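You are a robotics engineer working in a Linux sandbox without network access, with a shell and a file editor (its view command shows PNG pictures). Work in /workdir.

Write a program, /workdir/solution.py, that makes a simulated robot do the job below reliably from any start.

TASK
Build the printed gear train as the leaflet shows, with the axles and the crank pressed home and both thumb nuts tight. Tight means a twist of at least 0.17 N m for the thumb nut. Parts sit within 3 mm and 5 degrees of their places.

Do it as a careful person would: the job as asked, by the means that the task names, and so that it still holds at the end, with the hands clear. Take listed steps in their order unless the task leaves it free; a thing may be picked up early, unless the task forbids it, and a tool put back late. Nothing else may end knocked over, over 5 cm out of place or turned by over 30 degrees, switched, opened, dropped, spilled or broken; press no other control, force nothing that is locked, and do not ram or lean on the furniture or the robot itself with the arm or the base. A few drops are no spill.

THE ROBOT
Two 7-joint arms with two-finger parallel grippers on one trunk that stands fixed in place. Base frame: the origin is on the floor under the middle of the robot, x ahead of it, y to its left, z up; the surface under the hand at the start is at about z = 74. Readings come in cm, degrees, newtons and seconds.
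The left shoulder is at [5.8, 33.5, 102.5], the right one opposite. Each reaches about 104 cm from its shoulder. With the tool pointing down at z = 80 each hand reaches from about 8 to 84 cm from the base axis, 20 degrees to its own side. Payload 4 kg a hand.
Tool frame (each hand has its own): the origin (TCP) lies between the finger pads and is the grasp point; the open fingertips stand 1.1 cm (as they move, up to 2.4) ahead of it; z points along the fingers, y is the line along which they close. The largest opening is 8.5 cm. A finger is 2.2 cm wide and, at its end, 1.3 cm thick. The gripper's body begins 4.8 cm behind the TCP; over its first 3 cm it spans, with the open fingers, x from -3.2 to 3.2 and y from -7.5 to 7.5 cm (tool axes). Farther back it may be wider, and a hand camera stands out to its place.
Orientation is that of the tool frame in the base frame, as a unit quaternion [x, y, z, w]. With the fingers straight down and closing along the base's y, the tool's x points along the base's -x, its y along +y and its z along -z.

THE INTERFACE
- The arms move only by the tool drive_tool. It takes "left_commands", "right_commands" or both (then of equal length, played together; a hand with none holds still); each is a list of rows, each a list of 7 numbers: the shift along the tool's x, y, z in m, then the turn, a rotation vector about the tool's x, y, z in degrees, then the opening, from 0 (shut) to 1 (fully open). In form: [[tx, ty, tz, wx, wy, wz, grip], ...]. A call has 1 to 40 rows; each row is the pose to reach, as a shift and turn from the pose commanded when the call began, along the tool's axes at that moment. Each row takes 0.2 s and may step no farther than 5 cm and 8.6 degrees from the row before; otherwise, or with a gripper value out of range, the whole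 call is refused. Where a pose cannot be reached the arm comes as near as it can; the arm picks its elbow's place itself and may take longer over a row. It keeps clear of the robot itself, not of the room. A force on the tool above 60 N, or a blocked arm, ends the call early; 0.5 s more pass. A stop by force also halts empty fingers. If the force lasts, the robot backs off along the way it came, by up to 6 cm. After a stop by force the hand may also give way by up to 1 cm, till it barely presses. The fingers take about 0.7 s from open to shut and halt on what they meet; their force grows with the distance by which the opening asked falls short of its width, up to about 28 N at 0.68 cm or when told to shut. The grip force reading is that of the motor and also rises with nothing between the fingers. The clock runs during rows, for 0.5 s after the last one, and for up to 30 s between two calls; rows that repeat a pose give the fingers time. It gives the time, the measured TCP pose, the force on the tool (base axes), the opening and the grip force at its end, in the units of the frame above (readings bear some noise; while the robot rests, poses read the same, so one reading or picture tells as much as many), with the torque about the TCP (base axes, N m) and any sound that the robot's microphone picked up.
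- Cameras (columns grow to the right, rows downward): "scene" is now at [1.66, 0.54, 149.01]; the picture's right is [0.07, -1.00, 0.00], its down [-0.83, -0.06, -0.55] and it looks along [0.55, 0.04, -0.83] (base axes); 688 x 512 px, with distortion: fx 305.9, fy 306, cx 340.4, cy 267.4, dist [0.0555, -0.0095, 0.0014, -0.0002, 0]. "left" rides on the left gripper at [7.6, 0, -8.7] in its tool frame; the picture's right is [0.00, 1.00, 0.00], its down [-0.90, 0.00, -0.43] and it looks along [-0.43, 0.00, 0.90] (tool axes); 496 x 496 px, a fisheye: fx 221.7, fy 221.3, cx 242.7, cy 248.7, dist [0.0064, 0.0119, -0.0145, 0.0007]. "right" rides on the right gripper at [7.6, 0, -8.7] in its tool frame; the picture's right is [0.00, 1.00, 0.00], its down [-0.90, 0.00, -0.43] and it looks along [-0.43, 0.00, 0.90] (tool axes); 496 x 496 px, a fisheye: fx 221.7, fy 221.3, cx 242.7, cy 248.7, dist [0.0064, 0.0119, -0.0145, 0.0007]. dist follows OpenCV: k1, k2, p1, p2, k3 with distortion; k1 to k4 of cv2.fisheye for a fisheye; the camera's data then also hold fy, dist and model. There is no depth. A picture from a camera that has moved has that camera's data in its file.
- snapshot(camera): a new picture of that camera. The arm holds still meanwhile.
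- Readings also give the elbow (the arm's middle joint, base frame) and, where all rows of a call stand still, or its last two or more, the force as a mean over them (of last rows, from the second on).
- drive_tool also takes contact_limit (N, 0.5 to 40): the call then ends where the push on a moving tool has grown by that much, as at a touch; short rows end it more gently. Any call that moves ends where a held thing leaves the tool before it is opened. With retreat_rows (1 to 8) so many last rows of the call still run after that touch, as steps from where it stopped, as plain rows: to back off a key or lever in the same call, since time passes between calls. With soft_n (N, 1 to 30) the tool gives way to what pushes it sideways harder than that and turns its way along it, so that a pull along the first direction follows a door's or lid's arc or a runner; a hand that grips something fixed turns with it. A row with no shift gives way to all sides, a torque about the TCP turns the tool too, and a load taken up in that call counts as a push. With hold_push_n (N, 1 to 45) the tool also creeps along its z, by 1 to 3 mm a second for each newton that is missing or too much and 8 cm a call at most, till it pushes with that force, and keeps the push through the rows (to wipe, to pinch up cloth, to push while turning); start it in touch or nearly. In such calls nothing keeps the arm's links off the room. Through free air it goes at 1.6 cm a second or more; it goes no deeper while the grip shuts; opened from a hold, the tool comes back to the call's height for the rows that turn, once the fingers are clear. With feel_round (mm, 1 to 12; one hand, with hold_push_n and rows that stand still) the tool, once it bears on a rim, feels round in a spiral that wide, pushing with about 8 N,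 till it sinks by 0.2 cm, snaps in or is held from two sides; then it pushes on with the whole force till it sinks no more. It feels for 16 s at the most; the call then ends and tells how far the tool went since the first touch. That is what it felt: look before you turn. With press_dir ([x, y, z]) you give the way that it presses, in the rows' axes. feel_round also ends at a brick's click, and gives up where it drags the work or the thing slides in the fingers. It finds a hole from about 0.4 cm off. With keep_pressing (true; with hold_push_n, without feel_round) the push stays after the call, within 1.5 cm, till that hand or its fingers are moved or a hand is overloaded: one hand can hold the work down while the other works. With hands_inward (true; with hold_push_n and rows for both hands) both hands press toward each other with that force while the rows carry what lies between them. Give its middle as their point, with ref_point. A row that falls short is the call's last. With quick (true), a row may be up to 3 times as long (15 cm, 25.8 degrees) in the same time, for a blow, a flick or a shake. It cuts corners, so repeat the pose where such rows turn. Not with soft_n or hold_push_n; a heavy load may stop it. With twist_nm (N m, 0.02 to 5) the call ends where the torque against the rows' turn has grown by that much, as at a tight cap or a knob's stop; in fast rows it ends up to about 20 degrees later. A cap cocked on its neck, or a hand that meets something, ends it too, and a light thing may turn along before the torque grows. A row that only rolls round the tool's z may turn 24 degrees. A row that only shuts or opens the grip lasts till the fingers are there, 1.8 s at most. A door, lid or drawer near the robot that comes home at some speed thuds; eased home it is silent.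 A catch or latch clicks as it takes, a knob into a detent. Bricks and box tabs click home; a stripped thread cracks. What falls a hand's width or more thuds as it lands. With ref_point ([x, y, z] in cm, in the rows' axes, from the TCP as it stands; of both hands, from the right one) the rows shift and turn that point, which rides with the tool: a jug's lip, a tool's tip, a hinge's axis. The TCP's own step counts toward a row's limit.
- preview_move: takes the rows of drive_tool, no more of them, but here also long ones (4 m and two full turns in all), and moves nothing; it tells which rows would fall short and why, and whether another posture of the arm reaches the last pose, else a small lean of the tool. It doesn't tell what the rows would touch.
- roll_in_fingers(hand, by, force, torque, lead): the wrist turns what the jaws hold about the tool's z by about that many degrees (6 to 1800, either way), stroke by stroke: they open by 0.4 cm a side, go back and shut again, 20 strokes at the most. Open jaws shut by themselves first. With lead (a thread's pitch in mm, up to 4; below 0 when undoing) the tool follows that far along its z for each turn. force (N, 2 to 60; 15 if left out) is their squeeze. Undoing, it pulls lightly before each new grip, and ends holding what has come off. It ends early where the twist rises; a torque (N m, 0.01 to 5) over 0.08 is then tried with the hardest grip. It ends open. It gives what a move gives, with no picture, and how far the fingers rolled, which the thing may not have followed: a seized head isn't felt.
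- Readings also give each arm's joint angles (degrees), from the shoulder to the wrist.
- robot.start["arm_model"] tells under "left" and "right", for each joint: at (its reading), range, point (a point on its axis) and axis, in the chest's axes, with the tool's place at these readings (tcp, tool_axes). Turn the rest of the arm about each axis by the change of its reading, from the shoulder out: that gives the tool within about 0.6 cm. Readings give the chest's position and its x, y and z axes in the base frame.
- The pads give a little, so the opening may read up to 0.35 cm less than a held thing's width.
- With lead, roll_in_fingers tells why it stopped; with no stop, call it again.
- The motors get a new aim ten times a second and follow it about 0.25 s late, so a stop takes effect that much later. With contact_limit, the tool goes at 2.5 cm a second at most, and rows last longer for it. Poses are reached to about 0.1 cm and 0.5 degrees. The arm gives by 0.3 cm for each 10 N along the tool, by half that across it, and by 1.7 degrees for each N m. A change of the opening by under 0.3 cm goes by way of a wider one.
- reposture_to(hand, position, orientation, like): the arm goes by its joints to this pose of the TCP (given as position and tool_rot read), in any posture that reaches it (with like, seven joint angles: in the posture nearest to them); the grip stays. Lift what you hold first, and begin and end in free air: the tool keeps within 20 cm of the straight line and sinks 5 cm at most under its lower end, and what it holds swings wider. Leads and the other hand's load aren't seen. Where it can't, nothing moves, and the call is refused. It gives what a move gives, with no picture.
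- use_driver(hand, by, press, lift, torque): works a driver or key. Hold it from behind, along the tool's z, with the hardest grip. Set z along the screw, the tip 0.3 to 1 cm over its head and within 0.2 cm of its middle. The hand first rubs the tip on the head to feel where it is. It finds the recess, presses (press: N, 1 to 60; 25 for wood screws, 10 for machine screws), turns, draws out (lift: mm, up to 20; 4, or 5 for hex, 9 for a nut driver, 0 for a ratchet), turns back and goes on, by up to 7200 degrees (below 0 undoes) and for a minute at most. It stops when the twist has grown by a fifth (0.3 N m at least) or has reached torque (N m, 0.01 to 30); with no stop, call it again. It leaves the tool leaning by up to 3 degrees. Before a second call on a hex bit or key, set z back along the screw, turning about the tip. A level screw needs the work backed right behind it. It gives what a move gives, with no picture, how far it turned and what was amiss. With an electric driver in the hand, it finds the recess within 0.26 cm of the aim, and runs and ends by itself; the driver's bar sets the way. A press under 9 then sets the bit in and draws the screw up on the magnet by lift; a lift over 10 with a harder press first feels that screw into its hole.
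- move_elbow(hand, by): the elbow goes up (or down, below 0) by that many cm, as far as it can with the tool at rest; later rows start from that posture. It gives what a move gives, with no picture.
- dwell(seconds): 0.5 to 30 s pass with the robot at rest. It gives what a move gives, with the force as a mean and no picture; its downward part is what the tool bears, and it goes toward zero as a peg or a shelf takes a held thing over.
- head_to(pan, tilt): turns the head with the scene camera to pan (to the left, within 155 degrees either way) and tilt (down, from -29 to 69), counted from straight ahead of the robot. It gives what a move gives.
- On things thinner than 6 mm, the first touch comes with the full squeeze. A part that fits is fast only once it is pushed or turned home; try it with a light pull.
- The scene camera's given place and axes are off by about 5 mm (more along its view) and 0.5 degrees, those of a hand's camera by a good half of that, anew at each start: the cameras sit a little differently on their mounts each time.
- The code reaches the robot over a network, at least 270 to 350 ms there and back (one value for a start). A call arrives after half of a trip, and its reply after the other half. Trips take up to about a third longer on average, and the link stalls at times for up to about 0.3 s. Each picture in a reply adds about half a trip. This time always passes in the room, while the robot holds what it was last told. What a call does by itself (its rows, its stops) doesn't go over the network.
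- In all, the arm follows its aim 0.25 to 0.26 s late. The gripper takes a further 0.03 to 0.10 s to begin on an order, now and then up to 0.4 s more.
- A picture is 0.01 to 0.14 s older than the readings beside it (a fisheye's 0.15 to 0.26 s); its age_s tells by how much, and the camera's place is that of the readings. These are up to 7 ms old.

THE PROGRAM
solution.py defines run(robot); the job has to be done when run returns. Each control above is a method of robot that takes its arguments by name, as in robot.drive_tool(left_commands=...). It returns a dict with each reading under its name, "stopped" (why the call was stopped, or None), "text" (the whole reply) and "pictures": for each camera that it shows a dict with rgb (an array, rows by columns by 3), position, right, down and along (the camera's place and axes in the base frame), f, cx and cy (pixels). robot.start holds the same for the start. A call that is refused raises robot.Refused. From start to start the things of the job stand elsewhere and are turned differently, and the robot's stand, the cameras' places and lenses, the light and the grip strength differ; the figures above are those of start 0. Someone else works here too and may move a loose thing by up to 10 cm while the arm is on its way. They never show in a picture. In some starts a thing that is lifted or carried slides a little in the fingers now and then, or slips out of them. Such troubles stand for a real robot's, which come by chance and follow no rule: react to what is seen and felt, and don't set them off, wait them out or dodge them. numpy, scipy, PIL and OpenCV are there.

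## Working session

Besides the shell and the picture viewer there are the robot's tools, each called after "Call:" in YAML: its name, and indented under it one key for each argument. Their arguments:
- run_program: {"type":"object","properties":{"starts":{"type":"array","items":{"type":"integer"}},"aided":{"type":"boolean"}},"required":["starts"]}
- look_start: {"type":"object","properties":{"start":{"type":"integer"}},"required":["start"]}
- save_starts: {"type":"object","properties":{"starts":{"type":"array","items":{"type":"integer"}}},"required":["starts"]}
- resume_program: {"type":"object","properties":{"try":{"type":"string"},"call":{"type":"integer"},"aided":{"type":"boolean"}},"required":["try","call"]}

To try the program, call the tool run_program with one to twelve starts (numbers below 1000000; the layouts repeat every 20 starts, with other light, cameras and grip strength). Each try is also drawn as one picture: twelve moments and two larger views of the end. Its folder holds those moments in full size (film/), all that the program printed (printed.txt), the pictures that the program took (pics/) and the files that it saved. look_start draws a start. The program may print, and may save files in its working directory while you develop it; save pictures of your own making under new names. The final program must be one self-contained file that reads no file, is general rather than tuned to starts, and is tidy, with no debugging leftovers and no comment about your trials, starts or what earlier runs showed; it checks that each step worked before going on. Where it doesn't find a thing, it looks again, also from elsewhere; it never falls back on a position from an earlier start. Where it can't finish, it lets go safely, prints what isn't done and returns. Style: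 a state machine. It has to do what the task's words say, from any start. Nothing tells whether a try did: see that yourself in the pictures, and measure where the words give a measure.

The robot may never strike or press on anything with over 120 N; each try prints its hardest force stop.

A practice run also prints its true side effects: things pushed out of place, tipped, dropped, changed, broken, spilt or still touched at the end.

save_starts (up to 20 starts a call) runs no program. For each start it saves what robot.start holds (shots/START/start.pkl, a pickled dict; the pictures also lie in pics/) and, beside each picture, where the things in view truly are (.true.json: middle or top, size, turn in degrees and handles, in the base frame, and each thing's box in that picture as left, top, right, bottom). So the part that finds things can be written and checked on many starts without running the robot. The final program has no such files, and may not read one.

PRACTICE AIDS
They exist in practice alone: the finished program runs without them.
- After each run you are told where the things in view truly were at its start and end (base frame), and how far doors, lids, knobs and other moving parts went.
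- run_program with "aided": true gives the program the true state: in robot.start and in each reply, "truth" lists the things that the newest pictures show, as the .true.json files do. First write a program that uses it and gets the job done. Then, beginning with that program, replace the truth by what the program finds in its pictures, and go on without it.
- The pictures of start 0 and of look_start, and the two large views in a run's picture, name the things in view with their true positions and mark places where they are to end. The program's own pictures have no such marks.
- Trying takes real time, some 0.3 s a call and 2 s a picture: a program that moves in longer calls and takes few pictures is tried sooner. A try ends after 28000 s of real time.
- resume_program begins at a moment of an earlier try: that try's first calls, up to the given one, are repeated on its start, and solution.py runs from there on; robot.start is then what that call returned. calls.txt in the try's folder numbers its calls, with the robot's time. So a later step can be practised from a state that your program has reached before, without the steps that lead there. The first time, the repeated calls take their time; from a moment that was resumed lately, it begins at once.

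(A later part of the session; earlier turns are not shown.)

```bash
cd /workdir && ls -la && ls -la src && wc -l src/* && cat mk.sh && cat src/10_head.py src/15_shapes.py src/20_view.py src/25_parts.py
```

```text
total 160
drwxr-xr-x  8 agent agent  4096 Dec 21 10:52 .
drwxr-xr-x 22 root  root   4096 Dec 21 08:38 ..
-rw-r--r--  1 agent agent   296 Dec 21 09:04 ba0.npy
-rw-r--r--  1 agent agent  2964 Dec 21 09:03 ba0.py
-rw-r--r--  1 agent agent  1125 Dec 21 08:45 cam.py
-rw-r--r--  1 agent agent  2550 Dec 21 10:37 dv.py
-rw-r--r--  1 agent agent  2265 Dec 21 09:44 exp_data.py
-rw-r--r--  1 agent agent  4178 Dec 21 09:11 explib.py
-rwxr-xr-x  1 agent agent   137 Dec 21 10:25 mk.sh
-rw-r--r--  1 agent agent  4055 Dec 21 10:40 mounts.pkl
-rw-r--r--  1 agent agent   569 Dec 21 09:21 orth.py
drwxr-xr-x  2 agent agent  4096 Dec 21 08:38 pics
-rw-r--r--  1 agent agent   477 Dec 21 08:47 pin.py
-rwxr-xr-x  1 agent agent   281 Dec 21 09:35 pr.sh
drwxr-xr-x 29 agent agent  4096 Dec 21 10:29 runs
-rw-r--r--  1 agent agent   542 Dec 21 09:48 sh.py
drwxr-xr-x 22 agent agent  4096 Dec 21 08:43 shots
-rw-r--r--  1 agent agent 31650 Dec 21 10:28 solution.py
drwxr-xr-x  2 agent agent  4096 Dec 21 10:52 src
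drwxr-xr-x  3 agent agent  4096 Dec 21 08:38 start0
-rw-r--r--  1 agent agent   272 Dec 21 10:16 t1.py
-rw-r--r--  1 agent agent  1207 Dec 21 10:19 t2.py
-rw-r--r--  1 agent agent   744 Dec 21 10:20 t3.py
-rw-r--r--  1 agent agent  1161 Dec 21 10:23 t4.py
-rw-r--r--  1 agent agent  1071 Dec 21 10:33 t5.py
-rw-r--r--  1 agent agent  1401 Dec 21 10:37 t6.py
-rw-r--r--  1 agent agent   470 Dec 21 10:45 t7.py
-rw-r--r--  1 agent agent  1099 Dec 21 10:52 t8.py
-rw-r--r--  1 agent agent   803 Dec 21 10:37 t_cal.py
-rw-r--r--  1 agent agent   365 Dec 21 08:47 tile.py
-rw-r--r--  1 agent agent   282 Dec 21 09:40 truth.py
drwxr-xr-x  2 agent agent  4096 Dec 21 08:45 v
total 100
drwxr-xr-x 2 agent agent  4096 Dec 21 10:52 .
drwxr-xr-x 8 agent agent  4096 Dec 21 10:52 ..
-rw-r--r-- 1 agent agent  1575 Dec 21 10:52 10_head.py
-rw-r--r-- 1 agent agent  2159 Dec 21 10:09 15_shapes.py
-rw-r--r-- 1 agent agent  3853 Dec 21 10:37 20_view.py
-rw-r--r-- 1 agent agent  3174 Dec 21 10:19 25_parts.py
-rw-r--r-- 1 agent agent 13735 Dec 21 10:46 30_fit.py
-rw-r--r-- 1 agent agent 10639 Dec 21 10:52 40_bench.py
-rw-r--r-- 1 agent agent  7141 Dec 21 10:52 50_hand.py
-rw-r--r-- 1 agent agent  6476 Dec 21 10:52 60_plan.py
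-rw-r--r-- 1 agent agent 12607 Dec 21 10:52 70_job.py
-rw-r--r-- 1 agent agent  1864 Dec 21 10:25 dev_common.py
-rw-r--r-- 1 agent agent  4532 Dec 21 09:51 exp_carry.py
-rw-r--r-- 1 agent agent   995 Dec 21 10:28 exp_move.py
   63 src/10_head.py
   54 src/15_shapes.py
   77 src/20_view.py
   58 src/25_parts.py
  274 src/30_fit.py
  185 src/40_bench.py
  140 src/50_hand.py
  112 src/60_plan.py
  280 src/70_job.py
   27 src/dev_common.py
   65 src/exp_carry.py
   18 src/exp_move.py
 1353 total
#!/bin/bash
cat src/[0-9]*.py src/dev_common.py src/$1.py > solution.py && python3 -c "import ast;ast.parse(open('solution.py').read())"
import copy
from itertools import product

import cv2
import numpy as np
from scipy.ndimage import gaussian_filter1d
from scipy.optimize import least_squares
from scipy.spatial.transform import Rotation as Rot

UP = np.array([0.0, 0.0, 1.0])
DOWN = Rot.from_quat([0, 1, 0, 0])
CAMERA_IN_TOOL = np.array([7.6, 0.0, -8.7])


def spin(degrees):
    return Rot.from_euler("z", degrees, degrees=True)


def facing(yaw, pitch=0.0):
    """Tool orientation: fingers down, turned by yaw, then leant toward the camera's side by pitch."""
    return spin(yaw) * Rot.from_euler("y", -pitch, degrees=True) * DOWN


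def swing(a, b):
    """The least rotation that takes the direction a to the direction b."""
    axis = np.cross(a, b)
    size = np.linalg.norm(axis)
    if size < 1e-9:
        return Rot.from_rotvec([0.0 if np.dot(a, b) > 0 else np.pi, 0, 0])
    return Rot.from_rotvec(axis / size * np.arctan2(size, np.dot(a, b)))


def bearing(v):
    return float(np.degrees(np.arctan2(v[1], v[0])))


def wrap(degrees):
    return (degrees + 180.0) % 360.0 - 180.0


def at(point, z):
    return np.array([point[0], point[1], z], float)


def tip_length(width):
    """How far the fingertips stand ahead of the TCP at this opening."""
    return float(np.sqrt(5.71 ** 2 - (width / 2 - 0.49) ** 2) - 3.27)


class Trouble(Exception):
    """A step did not work out."""


class Lost(Trouble):
    """A part is not where it was thought to be."""


class Slipped(Lost):
    """The held part has left the fingers."""


class OutOfReach(Trouble):
    """The arm fell short of a pose."""


class Pose:
    """A place and an orientation."""

    def __init__(self, p, r=Rot.identity()):
        self.p, self.r = np.array(p, float), r

    def __call__(self, points):
        return np.asarray(points, float) @ self.r.as_matrix().T + self.p

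    def __mul__(self, other):
        return Pose(self(other.p), self.r * other.r)

    def inverse(self):
        back = self.r.inv()
        return Pose(-back.apply(self.p), back)

    def nudged(self, twist, pivot=(0, 0, 0)):
        """Shifted by twist[:3] and turned by twist[3:] (degrees) about a point of its own."""
        turn, centre = Rot.from_rotvec(twist[3:], degrees=True), self(pivot)
        return Pose(centre + twist[:3] + turn.apply(self.p - centre), turn * self.r)

    axis = property(lambda self: self.r.apply(UP))
    tilt = property(lambda self: float(np.degrees(np.arccos(np.clip(self.axis[2], -1, 1)))))
    yaw = property(lambda self: bearing(self.r.apply([1, 0, 0])))


def box(low, high, count=2):
    """A grid of points that fills a box."""
    axes = [np.linspace(a, b, n) for a, b, n in zip(low, high, np.broadcast_to(count, 3))]
    return np.stack(np.meshgrid(*axes), -1).reshape(-1, 3)


def circle(radius, z=0.0, x=0.0, count=24):
    angle = np.arange(count) * 2 * np.pi / count
    return np.column_stack([x + radius * np.cos(angle), radius * np.sin(angle), np.full(count, float(z))])


def rod(radius, bottom, top, x=0.0):
    return np.vstack([circle(radius, bottom, x), circle(radius, top, x)])


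def gripper_boxes(width):
    """The gripper as boxes in the tool frame: fingers, their links, body, wrist and camera."""
    half, tip = width / 2, tip_length(width)
    boxes = []
    for side in (1, -1):
        boxes += [((-1.1, side * half, tip - 3.8), (1.1, side * (half + 1.35), tip)),
                  ((-1.4, side * (half + 0.3), tip - 5.5), (1.4, side * (half + 3.0), tip - 3.0)),
                  ((-1.9, side * 1.3, -6.0), (1.9, side * min(7.5, half + 4.0), tip - 5.0))]
    return boxes + [((-3.2, -5.5, -8.0), (3.2, 5.5, -4.8)),
                    ((-4.6, -4.6, -30.0), (4.6, 4.6, -9.0)),
                    ((4.0, -2.2, -12.5), (10.0, 2.2, -7.6))]


class View:
    """A picture from a hand's fisheye camera, together with that camera."""

    def __init__(self, picture, hand):
        self.rgb = np.asarray(picture["rgb"], np.uint8)
        self.hand = hand
        self.dist = np.array(picture["dist"], float)
        self.focal = np.array([picture["f"], picture["fy"]], float)
        self.centre = np.array([picture["cx"], picture["cy"]], float)
        self.given = (np.array(picture["position"], float),
                      np.array([picture["right"], picture["down"], picture["along"]], float))
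        self.tool = hand.pose
        self.remount(hand.mount)
        self.valid = self.clear_area(hand.width)
        self.grey = self.grey_level()

    def remount(self, mount):
        """Applies a correction of the camera's seat: a shift and a turn in the camera's own axes."""
        origin, axes = self.given
        self.origin = origin - self.hand.bias + mount[:3] @ axes
        self.axes = Rot.from_rotvec(mount[3:], degrees=True).as_matrix().T @ axes

    def project(self, points):
        q, k = (np.asarray(points, float) - self.origin) @ self.axes.T, self.dist
        r = np.hypot(q[..., 0], q[..., 1]) + 1e-12
        angle = np.minimum(np.arctan2(r, q[..., 2]), 1.4)
        t = angle * angle
        scale = angle * (1 + t * (k[0] + t * (k[1] + t * (k[2] + t * k[3])))) / r
        return self.centre + self.focal * q[..., :2] * scale[..., None]

    def clear_area(self, width):
        """The pixels that are inside the lens's circle and not covered by the gripper."""
        rows, columns = self.rgb.shape[:2]
        valid = cv2.circle(np.zeros((rows, columns), np.uint8), (columns // 2, rows // 2), rows // 2 - 8, 1, -1)
        half, tip = width / 2, tip_length(width)
        covers = [((-3.2, y, -8.0), (3.2, y + 4, -6.0)) for y in range(-18, 18, 4)]
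        for side in (1, -1):
            covers += [((-1.1, side * half, tip - 4.0), (1.0, side * (half + 1.5), tip - 0.1)),
                       ((-1.1, side * half, tip - 7.0), (1.3, side * (half + 4.5), tip - 3.0)),
                       ((-1.1, side * (half + 3), -8.0), (2.0, side * 14, tip - 5.0))]
        for low, high in covers:
            corners = self.project(self.tool(box(low, high, 3)))
            cv2.fillConvexPoly(valid, cv2.convexHull(np.round(corners).astype(np.int32)), 0)
        return cv2.erode(valid, np.ones((3, 3), np.uint8)) > 0

    def grey_level(self):
        """The colour that the grey table has in this picture."""
        pixels = self.rgb[::3, ::3][self.valid[::3, ::3]].astype(np.float32)
        top = pixels.max(1)
        pale = pixels[(top > 95) & (top < 250) & (top - pixels.min(1) < 0.33 * top)]
        return np.median(pale, 0) if len(pale) > 50 else np.full(3, 180, np.float32)

    def without(self, solids):
        """The same view with the pixels that these solids cover left out."""
        covered = np.zeros(self.valid.shape, np.uint8)
        for solid in solids:
            cv2.fillConvexPoly(covered, cv2.convexHull(np.round(self.project(solid)).astype(np.int32)), 1)
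        view = copy.copy(self)
        view.valid = self.valid & (cv2.dilate(covered, np.ones((5, 5), np.uint8)) == 0)
        return view

    def sees(self, points):
        uv = np.clip(np.round(self.project(points)), 0, np.subtract(self.valid.shape[::-1], 1)).astype(int)
        return self.valid[uv[..., 1], uv[..., 0]]

    def balanced(self, window=np.s_[:, :]):
        """Colours in units of the table's grey."""
        return self.rgb[window].astype(np.float32) / self.grey

    def sample(self, uv, image=None):
        uv = np.asarray(uv, np.float32)
        return cv2.remap(self.balanced() if image is None else image, uv[..., 0], uv[..., 1], cv2.INTER_CUBIC)

    def pixel_size(self, point):
        return float(np.linalg.norm(point - self.origin) / self.focal[0])


TABLE = 74.0
PLATE, AXLE_TOP, STUD_TOP = 1.95, 6.75, 7.9
AXLE_X = [(i - 2) * 3.75 for i in range(5)]
STUD_X = [-12.0, 12.0]


class Part:
    """A part, modelled about the middle of its underside, with its seat on the base and its present pose.

    The fingertips hold it `grip` above its underside, where it is `width` wide. It goes down on (or, an
    axle, into) something whose top is `entry` above the table."""

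    def __init__(self, kind, name, colour, solids, width, grip, x, z, entry):
        self.kind, self.name, self.colour, self.solids = kind, name, colour, solids
        self.width, self.grip, self.entry = width, grip, entry
        self.seat = Pose([x, 0, z])
        self.points = np.vstack(solids)
        self.height = float(self.points[:, 2].max())
        self.middle = UP * self.height / 2
        self.radius = float(np.linalg.norm(self.points - self.middle, axis=1).max())
        self.round = kind not in ("bridge", "crank")
        self.reversible = kind in ("axle", "spacer", "pillar", "nut")
        self.pose, self.fitted, self.failures = None, False, 0

    def resting(self, xy, rotation):
        """The pose in which it rests on the table, turned this way, with its middle over xy."""
        pose = Pose(at(xy, 0) - at(rotation.apply(self.middle), 0), rotation)
        return Pose(pose.p + UP * (TABLE - pose(self.points)[:, 2].min()), rotation)


def parts_in_order():
    """The parts in the leaflet's order."""
    def tube(kind, name, colour, height, grip, x, entry):
        return Part(kind, name, colour, [rod(0.8, 0, height)], 1.6, grip, x, PLATE, entry)

    def double_gear(colour, i):
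        return Part("gear", f"{colour} gear", colour, [rod(2.52, 0, 0.8), rod(1.3, 0.8, 1.8)], 2.92, 1.0,
                    AXLE_X[i], PLATE + 0.9 * (i - 1), AXLE_TOP)

    crank = [rod(1.2, 0, 1.7), np.vstack([rod(0.65, 0.9, 1.7), rod(0.65, 0.9, 1.7, 3.1)]), rod(0.45, 1.7, 3.8, 3.1)]
    return [
        *(Part("axle", f"axle {i + 1}", "steel", [rod(0.4, 0, 5.8)], 0.8, 3.8, x, 0.95, PLATE)
          for i, x in enumerate(AXLE_X)),
        tube("spacer", "green spacer", "green", 0.9, 0.15, AXLE_X[2], AXLE_TOP),
        tube("spacer", "blue spacer", "blue", 1.8, 0.4, AXLE_X[3], AXLE_TOP),
        tube("spacer", "purple spacer", "purple", 2.7, 1.0, AXLE_X[4], AXLE_TOP),
        Part("pinion", "pinion", "red", [rod(1.3, 0, 0.9), rod(0.7, 0, 6.0)], 1.41, 3.8, AXLE_X[0], PLATE, AXLE_TOP),
        double_gear("yellow", 1), double_gear("green", 2), double_gear("blue", 3),
        Part("gear", "output gear", "purple", [rod(2.52, 0, 0.8), rod(0.9, 0.8, 1.0)], 5.4, 0.15,
             AXLE_X[4], PLATE + 2.7, AXLE_TOP),
        *(tube("pillar", f"pillar {i + 1}", "black", 3.8, 1.8, x, STUD_TOP) for i, x in enumerate(STUD_X)),
        Part("bridge", "bridge", "orange", [box((-13.1, -1.1, 0), (13.1, 1.1, 0.8), (9, 2, 2))], 2.2, -0.3,
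             0.0, PLATE + 3.8, STUD_TOP),
        *(Part("nut", f"thumb nut {i + 1}", "black", [rod(1.12, 0, 1.2)], 2.25, 0.25, x, PLATE + 4.6, STUD_TOP)
          for i, x in enumerate(STUD_X)),
        Part("crank", "crank", "red+black", crank, 2.4, 0.3, AXLE_X[0], PLATE + 4.7, PLATE + 6.0)]
```

```bash
cd /workdir && cat src/30_fit.py
```

```text
HUES = {"red": (-25, 13, 0.33), "orange": (15, 29.3, 0.4), "yellow": (41, 65, 0.42),
        "green": (85, 150, 0.27), "blue": (195, 238, 0.3), "purple": (245, 295, 0.27)}
X, Y, Z, ROLL, PITCH, YAW = np.eye(6)


def paint(colours, name):
    """How surely each pixel has the named colour, from 0 to 1."""
    if "+" in name:
        return np.max([paint(colours, one) for one in name.split("+")], 0)
    hue, saturation, value = np.moveaxis(cv2.cvtColor(np.maximum(colours, 0), cv2.COLOR_RGB2HSV), -1, 0)
    if name == "black":
        lit = float(np.clip(np.percentile(value, 70), 0.65, 1.0))
        return np.clip((0.66 - value / lit) / 0.2, 0, 1) * (saturation * value < np.where(hue < 60, 0.2, 0.11))
    low, high, edge = HUES[name]
    return np.clip(saturation / edge - 0.5, 0, 1) * ((hue - low) % 360 < high - low) * (value > 0.12)


def blurred(image, sigma):
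    return cv2.GaussianBlur(image, (0, 0), sigma)


class Patch:
    """The piece of a picture around a part, for comparing the part's outline with a model's."""

    FINE = 4

    def __init__(self, view, colour, points, margin):
        self.view = view
        pixel = view.pixel_size(points.mean(0))
        uv, pad = view.project(points), margin / pixel + 3
        limit = view.valid.shape[::-1]
        self.corner = np.clip(uv.min(0) - pad, 0, np.subtract(limit, 2)).astype(int)
        end = np.clip(uv.max(0) + pad, self.corner + 2, limit).astype(int)
        window = np.s_[self.corner[1]:end[1], self.corner[0]:end[0]]
        self.valid = view.valid[window].astype(np.float32)
        self.seen = paint(view.balanced(window), colour).astype(np.float32) * self.valid
        contours = cv2.findContours((self.seen > 0.5).astype(np.uint8), cv2.RETR_EXTERNAL, cv2.CHAIN_APPROX_SIMPLE)[0]
        filled = cv2.drawContours(np.zeros(self.seen.shape, np.uint8), contours, -1, 1, -1)
        self.seen = np.maximum(self.seen, cv2.erode(filled, np.ones((3, 3), np.uint8)))
        self.blobs = cv2.connectedComponents(filled)[1]
        self.band = cv2.getStructuringElement(cv2.MORPH_ELLIPSE, (2 * int(0.6 / pixel + 0.5) + 1,) * 2)

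    def draw(self, solids, pose):
        rows, columns = self.seen.shape
        canvas = np.zeros((rows * self.FINE, columns * self.FINE), np.uint8)
        for solid in solids:
            uv = ((self.view.project(pose(solid)) - self.corner + 0.5) * self.FINE - 0.5) * 16
            cv2.fillConvexPoly(canvas, cv2.convexHull(np.round(uv).astype(np.int32)), 255, cv2.LINE_8, 4)
        return cv2.resize(canvas, (columns, rows), interpolation=cv2.INTER_AREA) * self.valid / 255

    def overlap(self, solids, pose):
        """Intersection over union of the model's outline and, close around it, the blobs that it touches."""
        model = self.draw(solids, pose) > 0.5
        seen = np.isin(self.blobs, np.setdiff1d(self.blobs[model], [0])) & (cv2.dilate(model * np.uint8(1), self.band) > 0)
        return float((model & seen).sum() / max((model | seen).sum(), 1))


def fit_outline(views, part, pose, freedoms, spread=None, reach=0.6):
    """Moves a part's model along the given freedoms till its outline matches the pictures.

    Returns the pose and the overlap in each view."""
    freedoms = np.array(freedoms, float)
    patches = [Patch(view, part.colour, pose(part.points), reach + 0.6) for view in views]
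    pixel = np.mean([view.pixel_size(pose(part.middle)) for view in views])
    units = np.where(np.abs(freedoms[:, :3]).any(1), pixel, np.degrees(pixel / part.radius))
    stiffness = (units / spread) ** 2 * 0.6 if spread is not None else np.zeros(len(units))
    x = np.zeros(len(units))

    def placed(values):
        return pose.nudged((values * units) @ freedoms, part.middle)

    def misfit(values, sigma):
        model = placed(values)
        return np.concatenate([blurred(p.draw(part.solids, model) - p.seen, sigma).ravel() for p in patches])

    sigma = max(1.0, 0.6 * reach / pixel)
    while True:
        for _ in range(3):
            error, probe = misfit(x, sigma), 0.5 * sigma
            slopes = np.array([misfit(x + probe * e, sigma) - misfit(x - probe * e, sigma)
                               for e in np.eye(len(x))]) / (2 * probe)
            normal = slopes @ slopes.T
            normal += np.diag(stiffness + 0.002 * normal.trace() / len(x) + 1e-6)
            step = np.clip(np.linalg.solve(normal, -slopes @ error - stiffness * x), -2 * sigma, 2 * sigma)
            x += step
            if np.abs(step).max() < 0.08 * sigma:
                break
        if sigma <= 1.0:
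            return placed(x), [p.overlap(part.solids, placed(x)) for p in patches]
        sigma = max(1.0, sigma / 2)


class Rim:
    """Points on the edges of a flat face, with normals that point into the face."""

    def __init__(self, length, width, z, holes):
        along, across = np.linspace(-0.47, 0.47, 36), np.linspace(-0.4, 0.4, 10)
        points, normals = [], []
        for s in (1, -1):
            points += [np.column_stack([along * length, 0 * along + s * width / 2, 0 * along + z]),
                       np.column_stack([0 * across + s * length / 2, across * width, 0 * across + z])]
            normals += [np.tile([0, -s, 0], (36, 1)), np.tile([-s, 0, 0], (10, 1))]
        self.outer = 92
        for x, radius in holes:
            points.append(circle(radius, z, x, 18))
            normals.append(circle(1.0, 0, 0, 18))
        self.points, self.normals = np.vstack(points), np.vstack(normals).astype(float)

    def measure(self, view, pose, shade, reach):
        """Where the picture shows these edges: which ones, their pixels and their normals in the picture."""
        points, normals = pose(self.points), pose.r.apply(self.normals)
        uv = view.project(points)
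        tangent = view.project(points + 0.01 * np.cross(normals, pose.axis)) - uv
        n = tangent[:, ::-1] * [-1, 1] / np.linalg.norm(tangent, axis=1)[:, None]
        n *= np.sign(((view.project(points + 0.01 * normals) - uv) * n).sum(1))[:, None]
        span = max(1.5, reach / view.pixel_size(pose.p)) + 2
        offsets = np.arange(-span, span + 0.01, 0.25)
        profiles = shade(view.sample(uv[:, None] + offsets[:, None] * n[:, None]))
        rise, offsets = gaussian_filter1d(profiles, 2.5, axis=1, order=1)[:, 7:-7] * 4, offsets[7:-7]
        peak = np.clip(rise.argmax(1), 1, len(offsets) - 2)
        before, top, after = (rise[np.arange(len(peak)), peak + d] for d in (-1, 0, 1))
        shift = offsets[peak] + 0.125 * (before - after) / np.minimum(before - 2 * top + after, -1e-6)
        sharp = ((view.origin - points) * normals).sum(1) > 0
        sharp[self.outer:] |= shade is brightness
        good = (top > before) & (top > after) & (top > 0.045) & sharp & view.sees(points)
        return good, (uv + shift[:, None] * n)[good], n[good]

    def misfit(self, view, pose, measured):
        good, uv, n = measured
        return ((view.project(pose(self.points[good])) - uv) * n).sum(1)

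    def fit(self, views, pose, shade, freedoms, reaches, spread=3.0):
        """Returns the pose that matches the edges and how many edge points agree with it."""
        freedoms, x = np.array(freedoms, float), np.zeros(len(freedoms))
        for reach in reaches:
            found = [self.measure(view, pose.nudged(x @ freedoms), shade, reach) for view in views]

            def residuals(values):
                moved = pose.nudged(values @ freedoms)
                return np.concatenate([self.misfit(v, moved, m) for v, m in zip(views, found)] + [0.3 * values / spread])

            result = least_squares(residuals, x, loss="cauchy", f_scale=max(0.3, 2 * reach), max_nfev=15)
            x = result.x
        return pose.nudged(x @ freedoms), int((np.abs(result.fun[:-len(x)]) < 0.6).sum())


def brightness(colours):
    return colours.mean(-1)


def orangeness(colours):
    return 1.6 * (colours[..., 0] - colours[..., 1])


def whiteness(colours):
    return np.clip(colours.min(-1) - 0.55, 0, 0.75)


def oddness(colours):
    """1 where a picture shows something other than the bare table."""
    smooth = blurred(colours, 1.0)
    value = smooth.max(-1)
    slope = np.hypot(*np.gradient(np.log(value + 0.05)))
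    return (value - smooth.min(-1) > 0.25 * value) | (value < 0.5) | (slope > 0.03)


def calibrate(hands, views, rim, base):
    """Finds how the cameras really sit on the hands from views of the base from all round.

    Returns the base's pose and the share of edge points that agree with it."""
    x = np.concatenate([hand.mount for hand in hands] + [np.zeros(4)])
    spread = np.array(([0.4] * 3 + [0.5] * 3) * len(hands) + [3.0, 3.0, 0.15, 5.0])
    terms = [np.hstack([np.eye(3)[:, :2]] + [view.tool.r.as_matrix() * (view.hand is hand) for hand in hands])
             for view in views]
    offsets = np.concatenate([view.given[0] - view.tool(CAMERA_IN_TOOL) for view in views])
    bias = np.linalg.solve(sum(t.T @ t for t in terms) + 0.05 * np.eye(terms[0].shape[1]), np.vstack(terms).T @ offsets)
    for hand in hands:
        hand.bias = at(bias, 0)

    def settle(values):
        for view in views:
            view.remount(values[6 * hands.index(view.hand):][:6])
        return base.nudged(values[-4:] @ np.array([X, Y, Z, YAW]))

    for reach in (1.0, 0.6, 0.35, 0.2, 0.12):
        pose = settle(x)
        found = [rim.measure(view, pose, brightness, reach) for view in views]

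        def residuals(values):
            moved = settle(values)
            return np.concatenate([rim.misfit(v, moved, m) for v, m in zip(views, found)] + [0.3 * values / spread])

        result = least_squares(residuals, x, loss="cauchy", f_scale=max(0.3, 2 * reach), max_nfev=15)
        x = result.x
    for i, hand in enumerate(hands):
        hand.mount = x[6 * i:][:6]
    return settle(x), float(np.mean(np.abs(result.fun[:-len(x)]) < 0.6))


class Grid:
    """Square cells on a level above the table, for top views and for heights."""

    def __init__(self, cell, low, high):
        self.cell, self.low = cell, np.array(low, float)
        self.xy = np.stack(np.meshgrid(*(np.arange(a, b, cell) for a, b in zip(low, high)), indexing="ij"), -1)
        self.shape = self.xy.shape[:2]

    def level(self, z):
        return np.dstack([self.xy, np.full(self.shape, z)])

    def index(self, points):
        cells = np.round((np.asarray(points)[..., :2] - self.low) / self.cell).astype(int)
        return tuple(np.clip(cells[..., i], 0, self.shape[i] - 1) for i in (0, 1))

    def footprint(self, points):
        mask = np.zeros(self.shape, np.uint8)
        corners = np.round((points[:, :2] - self.low)[:, ::-1] / self.cell * 16).astype(np.int32)
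        return cv2.fillConvexPoly(mask, cv2.convexHull(corners), 1, cv2.LINE_8, 4) > 0

    def top_view(self, views, z, shade):
        """A shade of the level z seen from above, each cell taken from the nearest camera that sees it."""
        points = self.level(z)
        image, nearest = np.zeros(self.shape, np.float32), np.full(self.shape, np.inf)
        for view in views:
            distance = np.where(view.sees(points), np.linalg.norm(points - view.origin, axis=-1), np.inf)
            better = distance < nearest
            image[better] = view.sample(view.project(points), shade(view.balanced()).astype(np.float32))[better]
            nearest[better] = distance[better]
        return image

    def spots(self, image, radius):
        """The places where the image has a spot of about this radius."""
        size = radius / self.cell
        response = blurred(image, 0.6 * size) - blurred(image, 1.3 * size)
        window = np.ones((2 * int(1.5 * size) + 1,) * 2, np.uint8)
        return self.xy[(response == cv2.dilate(response, window)) & (response > 0.17) & (image > 0.45)]

    def find_bar(self, image, length, width):
        """The place and direction of the bright bar of this size that stands out most, and by how much."""
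        half = int((length / 2 + 2) / self.cell)
        u, v = np.mgrid[-half:half + 1, -half:half + 1] * self.cell
        best = (-1.0, None, 0.0)

        def attempt(yaw):
            c, s = np.cos(np.radians(yaw)), np.sin(np.radians(yaw))
            outside = np.maximum(np.abs(c * u + s * v) - length / 2, np.abs(c * v - s * u) - width / 2)
            inner, ring = (outside < 0) & (outside > -1.2), (outside > 0) & (outside < 0.9)
            kernel = (inner / inner.sum() - ring / ring.sum()).astype(np.float32)
            score = cv2.filter2D(image, -1, kernel, borderType=cv2.BORDER_CONSTANT)
            return float(score.max()), self.xy.reshape(-1, 2)[score.argmax()], yaw

        for yaws in (np.arange(-180, 0, 4.0), np.arange(-3, 3.1, 1.0)):
            best = max((attempt(best[2] + yaw) for yaw in yaws), key=lambda found: found[0])
        return best


def axle_tops(view, centre, reach):
    """The bright, dark-rimmed end faces of axles at the height of centre and within reach of it, nearest first."""
    grid = Grid(0.04, centre[:2] - reach - 0.6, centre[:2] + reach + 0.6)
    points = grid.level(centre[2])
    image = view.sample(view.project(points)).min(-1)
    u, v = np.mgrid[-12:13, -12:13] * grid.cell
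    r, sector = np.hypot(u, v), np.floor(np.arctan2(u, v) * 3 / np.pi) % 6

    def mean(mask):
        return cv2.filter2D(image, -1, (mask / mask.sum()).astype(np.float32))

    rims = np.array([mean((r > 0.32) & (r < 0.42) & (sector == i)) for i in range(6)])
    score = (mean(r < 0.27) - 0.5 * (rims.mean(0) + rims.max(0))) * view.sees(points)
    distance = np.linalg.norm(points - centre, axis=-1)
    peaks = (score == cv2.dilate(score, np.ones((21, 21), np.uint8))) & (score > 0.17) & (distance < reach)
    return list(points[peaks][np.argsort(distance[peaks])])
```

```bash
cd /workdir && cat src/40_bench.py
```

```text
def slab(x0, x1, y0, y1, height):
    return box((x0, y0, 0), (x1, y1, height), (7, 2, 2))


class Bench:
    """What is known of the things on the table."""

    BASE = [slab(-13.7, 13.7, -4.2, 4.2, 1.0), slab(-13.2, 13.2, -3.0, 3.0, PLATE),
            *(rod(0.3, 0, STUD_TOP, x) for x in STUD_X)]
    RACK = [slab(-16.7, 16.7, -7.5, 1.9, 0.5), slab(-15.0, 3.3, -6.5, -3.6, 1.5),
            *(rod(radius, 0, 2.5, x) - [0, 5, 0] for x, radius in ((5.0, 0.3), (9.0, 0.3), (13.3, 0.7)))]
    RACK_HOLES = [(x, -5.1, 0.5) for x in (-13.0, -9.4, -5.8, -2.2, 1.4)]
    BASE_RIM = Rim(26.4, 6.0, PLATE, [(x, 0.39) for x in AXLE_X])
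    BRIDGE_RIM = Rim(26.2, 2.2, 0.8, [(AXLE_X[0], 0.74), *((x, 0.43) for x in AXLE_X[1:]), *((x, 0.34) for x in STUD_X)])
    LEANS = {"spacer": [90], "pillar": [90], "nut": [90], "pinion": [98], "gear": [180, 141, 90], "crank": []}

    def __init__(self):
        self.parts = parts_in_order()
        self.grid = Grid(0.3, (12.0, -63.0), (90.0, 63.0))
        self.base = self.rack = None
        self.clutter = np.zeros(self.grid.shape, np.float32)
        self.bare = np.zeros(self.grid.shape, bool)

    def of_kind(self, kind):
        return [part for part in self.parts if part.kind == kind]

    def where(self, part):
        return self.base * part.seat if part.fitted else part.pose

    def solids(self, but=()):
        """All known things as convex solids in the base frame."""
        things = [(self.base, self.BASE), (self.rack, self.RACK)]
        things += [(self.where(part), part.solids) for part in self.parts if part not in but]
        return [pose(solid) for pose, solids in things if pose is not None for solid in solids]

    def find_base(self, views):
        score, xy, yaw = self.grid.find_bar(self.grid.top_view(views, TABLE + PLATE, whiteness), 26.4, 6.0)
        if score < 0.2:
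            raise Trouble("the base is not in view")
        ends = [Pose(at(xy, TABLE), spin(yaw + turn)) for turn in (0, 180)]
        red = self.grid.top_view(views, TABLE + PLATE, lambda colours: paint(colours, "red"))
        mark = box((-8.5, -2.8, 0), (-6.5, -1.2, 0), 7)
        self.base = max(ends, key=lambda pose: red[self.grid.index(pose(mark))].sum())

    def follow_base(self, views):
        """Measures anew where the base stands, for it slides easily."""
        fitted = [self.where(part)(solid) for part in self.parts if part.fitted for solid in part.solids]
        views = [view.without(fitted) for view in views]
        fits = [self.BASE_RIM.fit(views, self.base, brightness, [X, Y, YAW], reaches)
                for reaches in ((0.25, 0.12, 0.1), (1.0, 0.6, 0.3, 0.15, 0.1))]
        pose, agreeing = max(fits, key=lambda fit: fit[1])
        if agreeing < 12:
            raise Trouble("the base is not where it was")
        self.base = pose
        return agreeing

    def find_loose(self, views):
        """Finds the parts that are not fitted yet, and what else is on the table."""
        bridge, axles = self.of_kind("bridge")[0], [axle for axle in self.of_kind("axle") if not axle.fitted]
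        if not bridge.fitted:
            bridge.pose = self.find_bridge(views)
        if bridge.pose is not None and not bridge.fitted and bridge.pose.p[2] > TABLE + 1.2:
            self.rack = Pose(at(bridge.pose.p, TABLE), spin(bridge.pose.yaw))
        for axle, hole in zip(self.of_kind("axle"), self.RACK_HOLES):
            axle.pose = Pose(self.rack(hole))
        self.search([part for part in self.parts if part.kind in self.LEANS and not part.fitted], views, self.grid)
        self.map_clutter(views)

    def find_bridge(self, views):
        level = TABLE + 2.3
        orange = self.grid.top_view(views, level, lambda c: paint(c, "orange") * np.clip(4 * orangeness(c) - 1.6, 0, 1))
        score, xy, yaw = self.grid.find_bar(orange, 26.2, 2.2)
        return self.measure_bridge(nearest_views(views, at(xy, level), 4), Pose(at(xy, level - 0.8), spin(yaw))) if score > 0.3 else None

    def measure_bridge(self, views, pose):
        """The bridge's pose, with the big hole at its proper end."""
        pose, agreeing = self.BRIDGE_RIM.fit(views, pose, orangeness, [X, Y, Z, YAW], (0.8, 0.4, 0.2, 0.1))
        if agreeing < 30:
            raise Lost("the bridge is not where it was")
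        ends, hole = [pose, pose * Pose((0, 0, 0), spin(180))], circle(0.58, 0.8, AXLE_X[0])[None]

        def redness(end):
            return np.mean([view.sample(view.project(end(hole)))[..., 0] for view in views if view.sees(end(hole)).all()] or [1.0])

        return min(ends, key=redness)

    def in_hand(self, part, view, held):
        """How the part sits in the fingers, in which it may have slid."""
        if part.kind == "axle":
            return held
        x, y, z = view.tool.r.as_matrix().T
        if part.kind == "bridge":
            freedoms = [np.r_[x, 0, 0, 0], np.r_[y, 0, 0, 0], np.r_[0, 0, 0, y], np.r_[0, 0, 0, z]]
            return view.tool.inverse() * self.BRIDGE_RIM.fit([view], view.tool * held, orangeness, freedoms, (0.5, 0.25, 0.1), 1.0)[0]
        pose, overlaps = fit_outline([view], part, view.tool * held, [np.r_[x, 0, 0, 0]], reach=0.3)
        seen = view.tool.inverse() * pose
        return seen if overlaps[0] > 0.7 and np.linalg.norm(seen.p - held.p) > 0.15 else held

    def seat_of(self, part, view):
        """Where the part is to sit. A part that goes onto an axle follows that axle's lean."""
        seat = self.base * part.seat
        if part.entry != AXLE_TOP:
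            return seat
        foot, tops = at(seat.p, TABLE + 1.45), axle_tops(view, at(seat.p, TABLE + AXLE_TOP), 0.6)
        lean = swing(UP, tops[0] - foot) if tops else Rot.identity()
        return Pose(foot + lean.apply(seat.p - foot), lean * seat.r)

    def examine(self, part, views, xy):
        """Like match, but the part may also rest on something and lean in any way."""
        pose, overlap = self.match(part, views, xy)
        free, overlaps = fit_outline(views, part, pose, [X, Y, Z, ROLL, PITCH, YAW], reach=0.5)
        return (free, float(np.mean(overlaps))) if np.mean(overlaps) > overlap + 0.02 else (pose, overlap)

    def match(self, part, views, xy, reach=0.8):
        """The resting pose near xy that explains the pictures best, and how well."""
        def fitted(rotations, freedoms):
            poses = [part.resting(xy, rotation) for rotation in rotations]
            if len(poses) > 1:
                patches = [Patch(view, part.colour, np.vstack([pose(part.points) for pose in poses]), 0.5) for view in views]
                poses.sort(key=lambda pose: -sum(patch.overlap(part.solids, pose) for patch in patches))
            fits = [fit_outline(views, part, pose, freedoms, reach=reach) for pose in poses[:2]]
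            return max(((pose, float(np.mean(overlaps))) for pose, overlaps in fits), key=lambda fit: fit[1])

        turns = [spin(yaw) for yaw in range(0, 360, 30)]
        best = fitted(turns[:1], [X, Y]) if part.round else fitted(turns, [X, Y, YAW])
        for lean in self.LEANS[part.kind] if 0.25 < best[1] < 0.86 else []:
            other = fitted([turn * Rot.from_euler("y", lean, degrees=True) for turn in turns], [X, Y, YAW])
            best = other if other[1] > best[1] + 0.04 else best
        return best

    def search(self, parts, views, grid):
        """Gives each of the parts the blob of its colour that matches it best, or no pose at all."""
        level = grid.level(TABLE + 0.6)
        seen = [view.sees(level) for view in views]
        taken = [part.pose.p for part in self.parts if part not in parts and part.pose is not None and not part.fitted]
        votes, found, matches = {}, {}, []
        for part in parts:
            colour, shape = part.colour.split("+")[0], (part.kind, part.colour)
            if colour not in votes:
                shown = [view.sample(view.project(level), paint(view.balanced(), colour)) * s for view, s in zip(views, seen)]
                votes[colour] = (sum(shown) / np.maximum(sum(seen), 1)).astype(np.float32)
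            if shape not in found:
                spots = grid.spots(votes[colour], max(1.0, float(part.points[0, 0])))
                near = [nearest_views(views, at(xy, TABLE)) for xy in spots]
                found[shape] = [self.match(part, showing, xy) for showing, xy in zip(near, spots) if showing]
            matches += [(score - 0.002 * np.linalg.norm(pose.p - self.base.p), part, pose)
                        for pose, score in found[shape] if score > 0.48]
        for part in parts:
            part.pose = None
        for score, part, pose in sorted(matches, key=lambda match: -match[0]):
            if part.pose is None and all(np.linalg.norm(pose(part.middle)[:2] - p[:2]) > 1.3 for p in taken):
                part.pose, part.score = pose, score
                taken.append(pose(part.middle))

    def map_clutter(self, views):
        """Whatever is neither bare table nor a known thing is taken to be the higher the wider it is."""
        known = self.solids()
        odd = self.grid.top_view([view.without(known) for view in views], TABLE + 0.3, oddness) > 0.5
        odd = cv2.morphologyEx(odd.astype(np.uint8), cv2.MORPH_OPEN, np.ones((2, 2), np.uint8))
        odd = cv2.morphologyEx(odd, cv2.MORPH_CLOSE, cv2.getStructuringElement(cv2.MORPH_ELLIPSE, (11, 11)))
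        pieces = cv2.connectedComponents(odd)[1]
        floor = np.isin(pieces, pieces[0]) & (odd > 0) & (self.grid.xy[..., 0] < self.base.p[0])
        width = cv2.distanceTransform(odd, cv2.DIST_L2, 3) * self.grid.cell
        self.clutter = np.where((odd > 0) & ~floor, np.maximum(1.5, 2.2 * width), 0).astype(np.float32)
        for part in self.parts:
            if part.pose is not None and not part.fitted and part.kind in self.LEANS:
                own = self.grid.footprint(part.pose(part.points)).astype(np.uint8)
                self.clutter[cv2.dilate(own, cv2.getStructuringElement(cv2.MORPH_ELLIPSE, (11, 11))) > 0] = 0
        self.bare = odd == 0

    def heights(self, but=()):
        """How high things stand above each cell of the table."""
        heights = self.clutter.copy()
        for solid in self.solids(but):
            cells = self.grid.footprint(solid)
            heights[cells] = np.maximum(heights[cells], solid[:, 2].max() - TABLE)
        return heights


def nearest_views(views, point, count=3):
    """The views that show a point from nearest and most steeply."""
    showing = [view for view in views if view.sees(point + box((-2, -2, 0), (2, 2, 3))).all()]
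    return sorted(showing, key=lambda view: np.linalg.norm((view.origin - point) * [1, 1, 0.4]))[:count]
```

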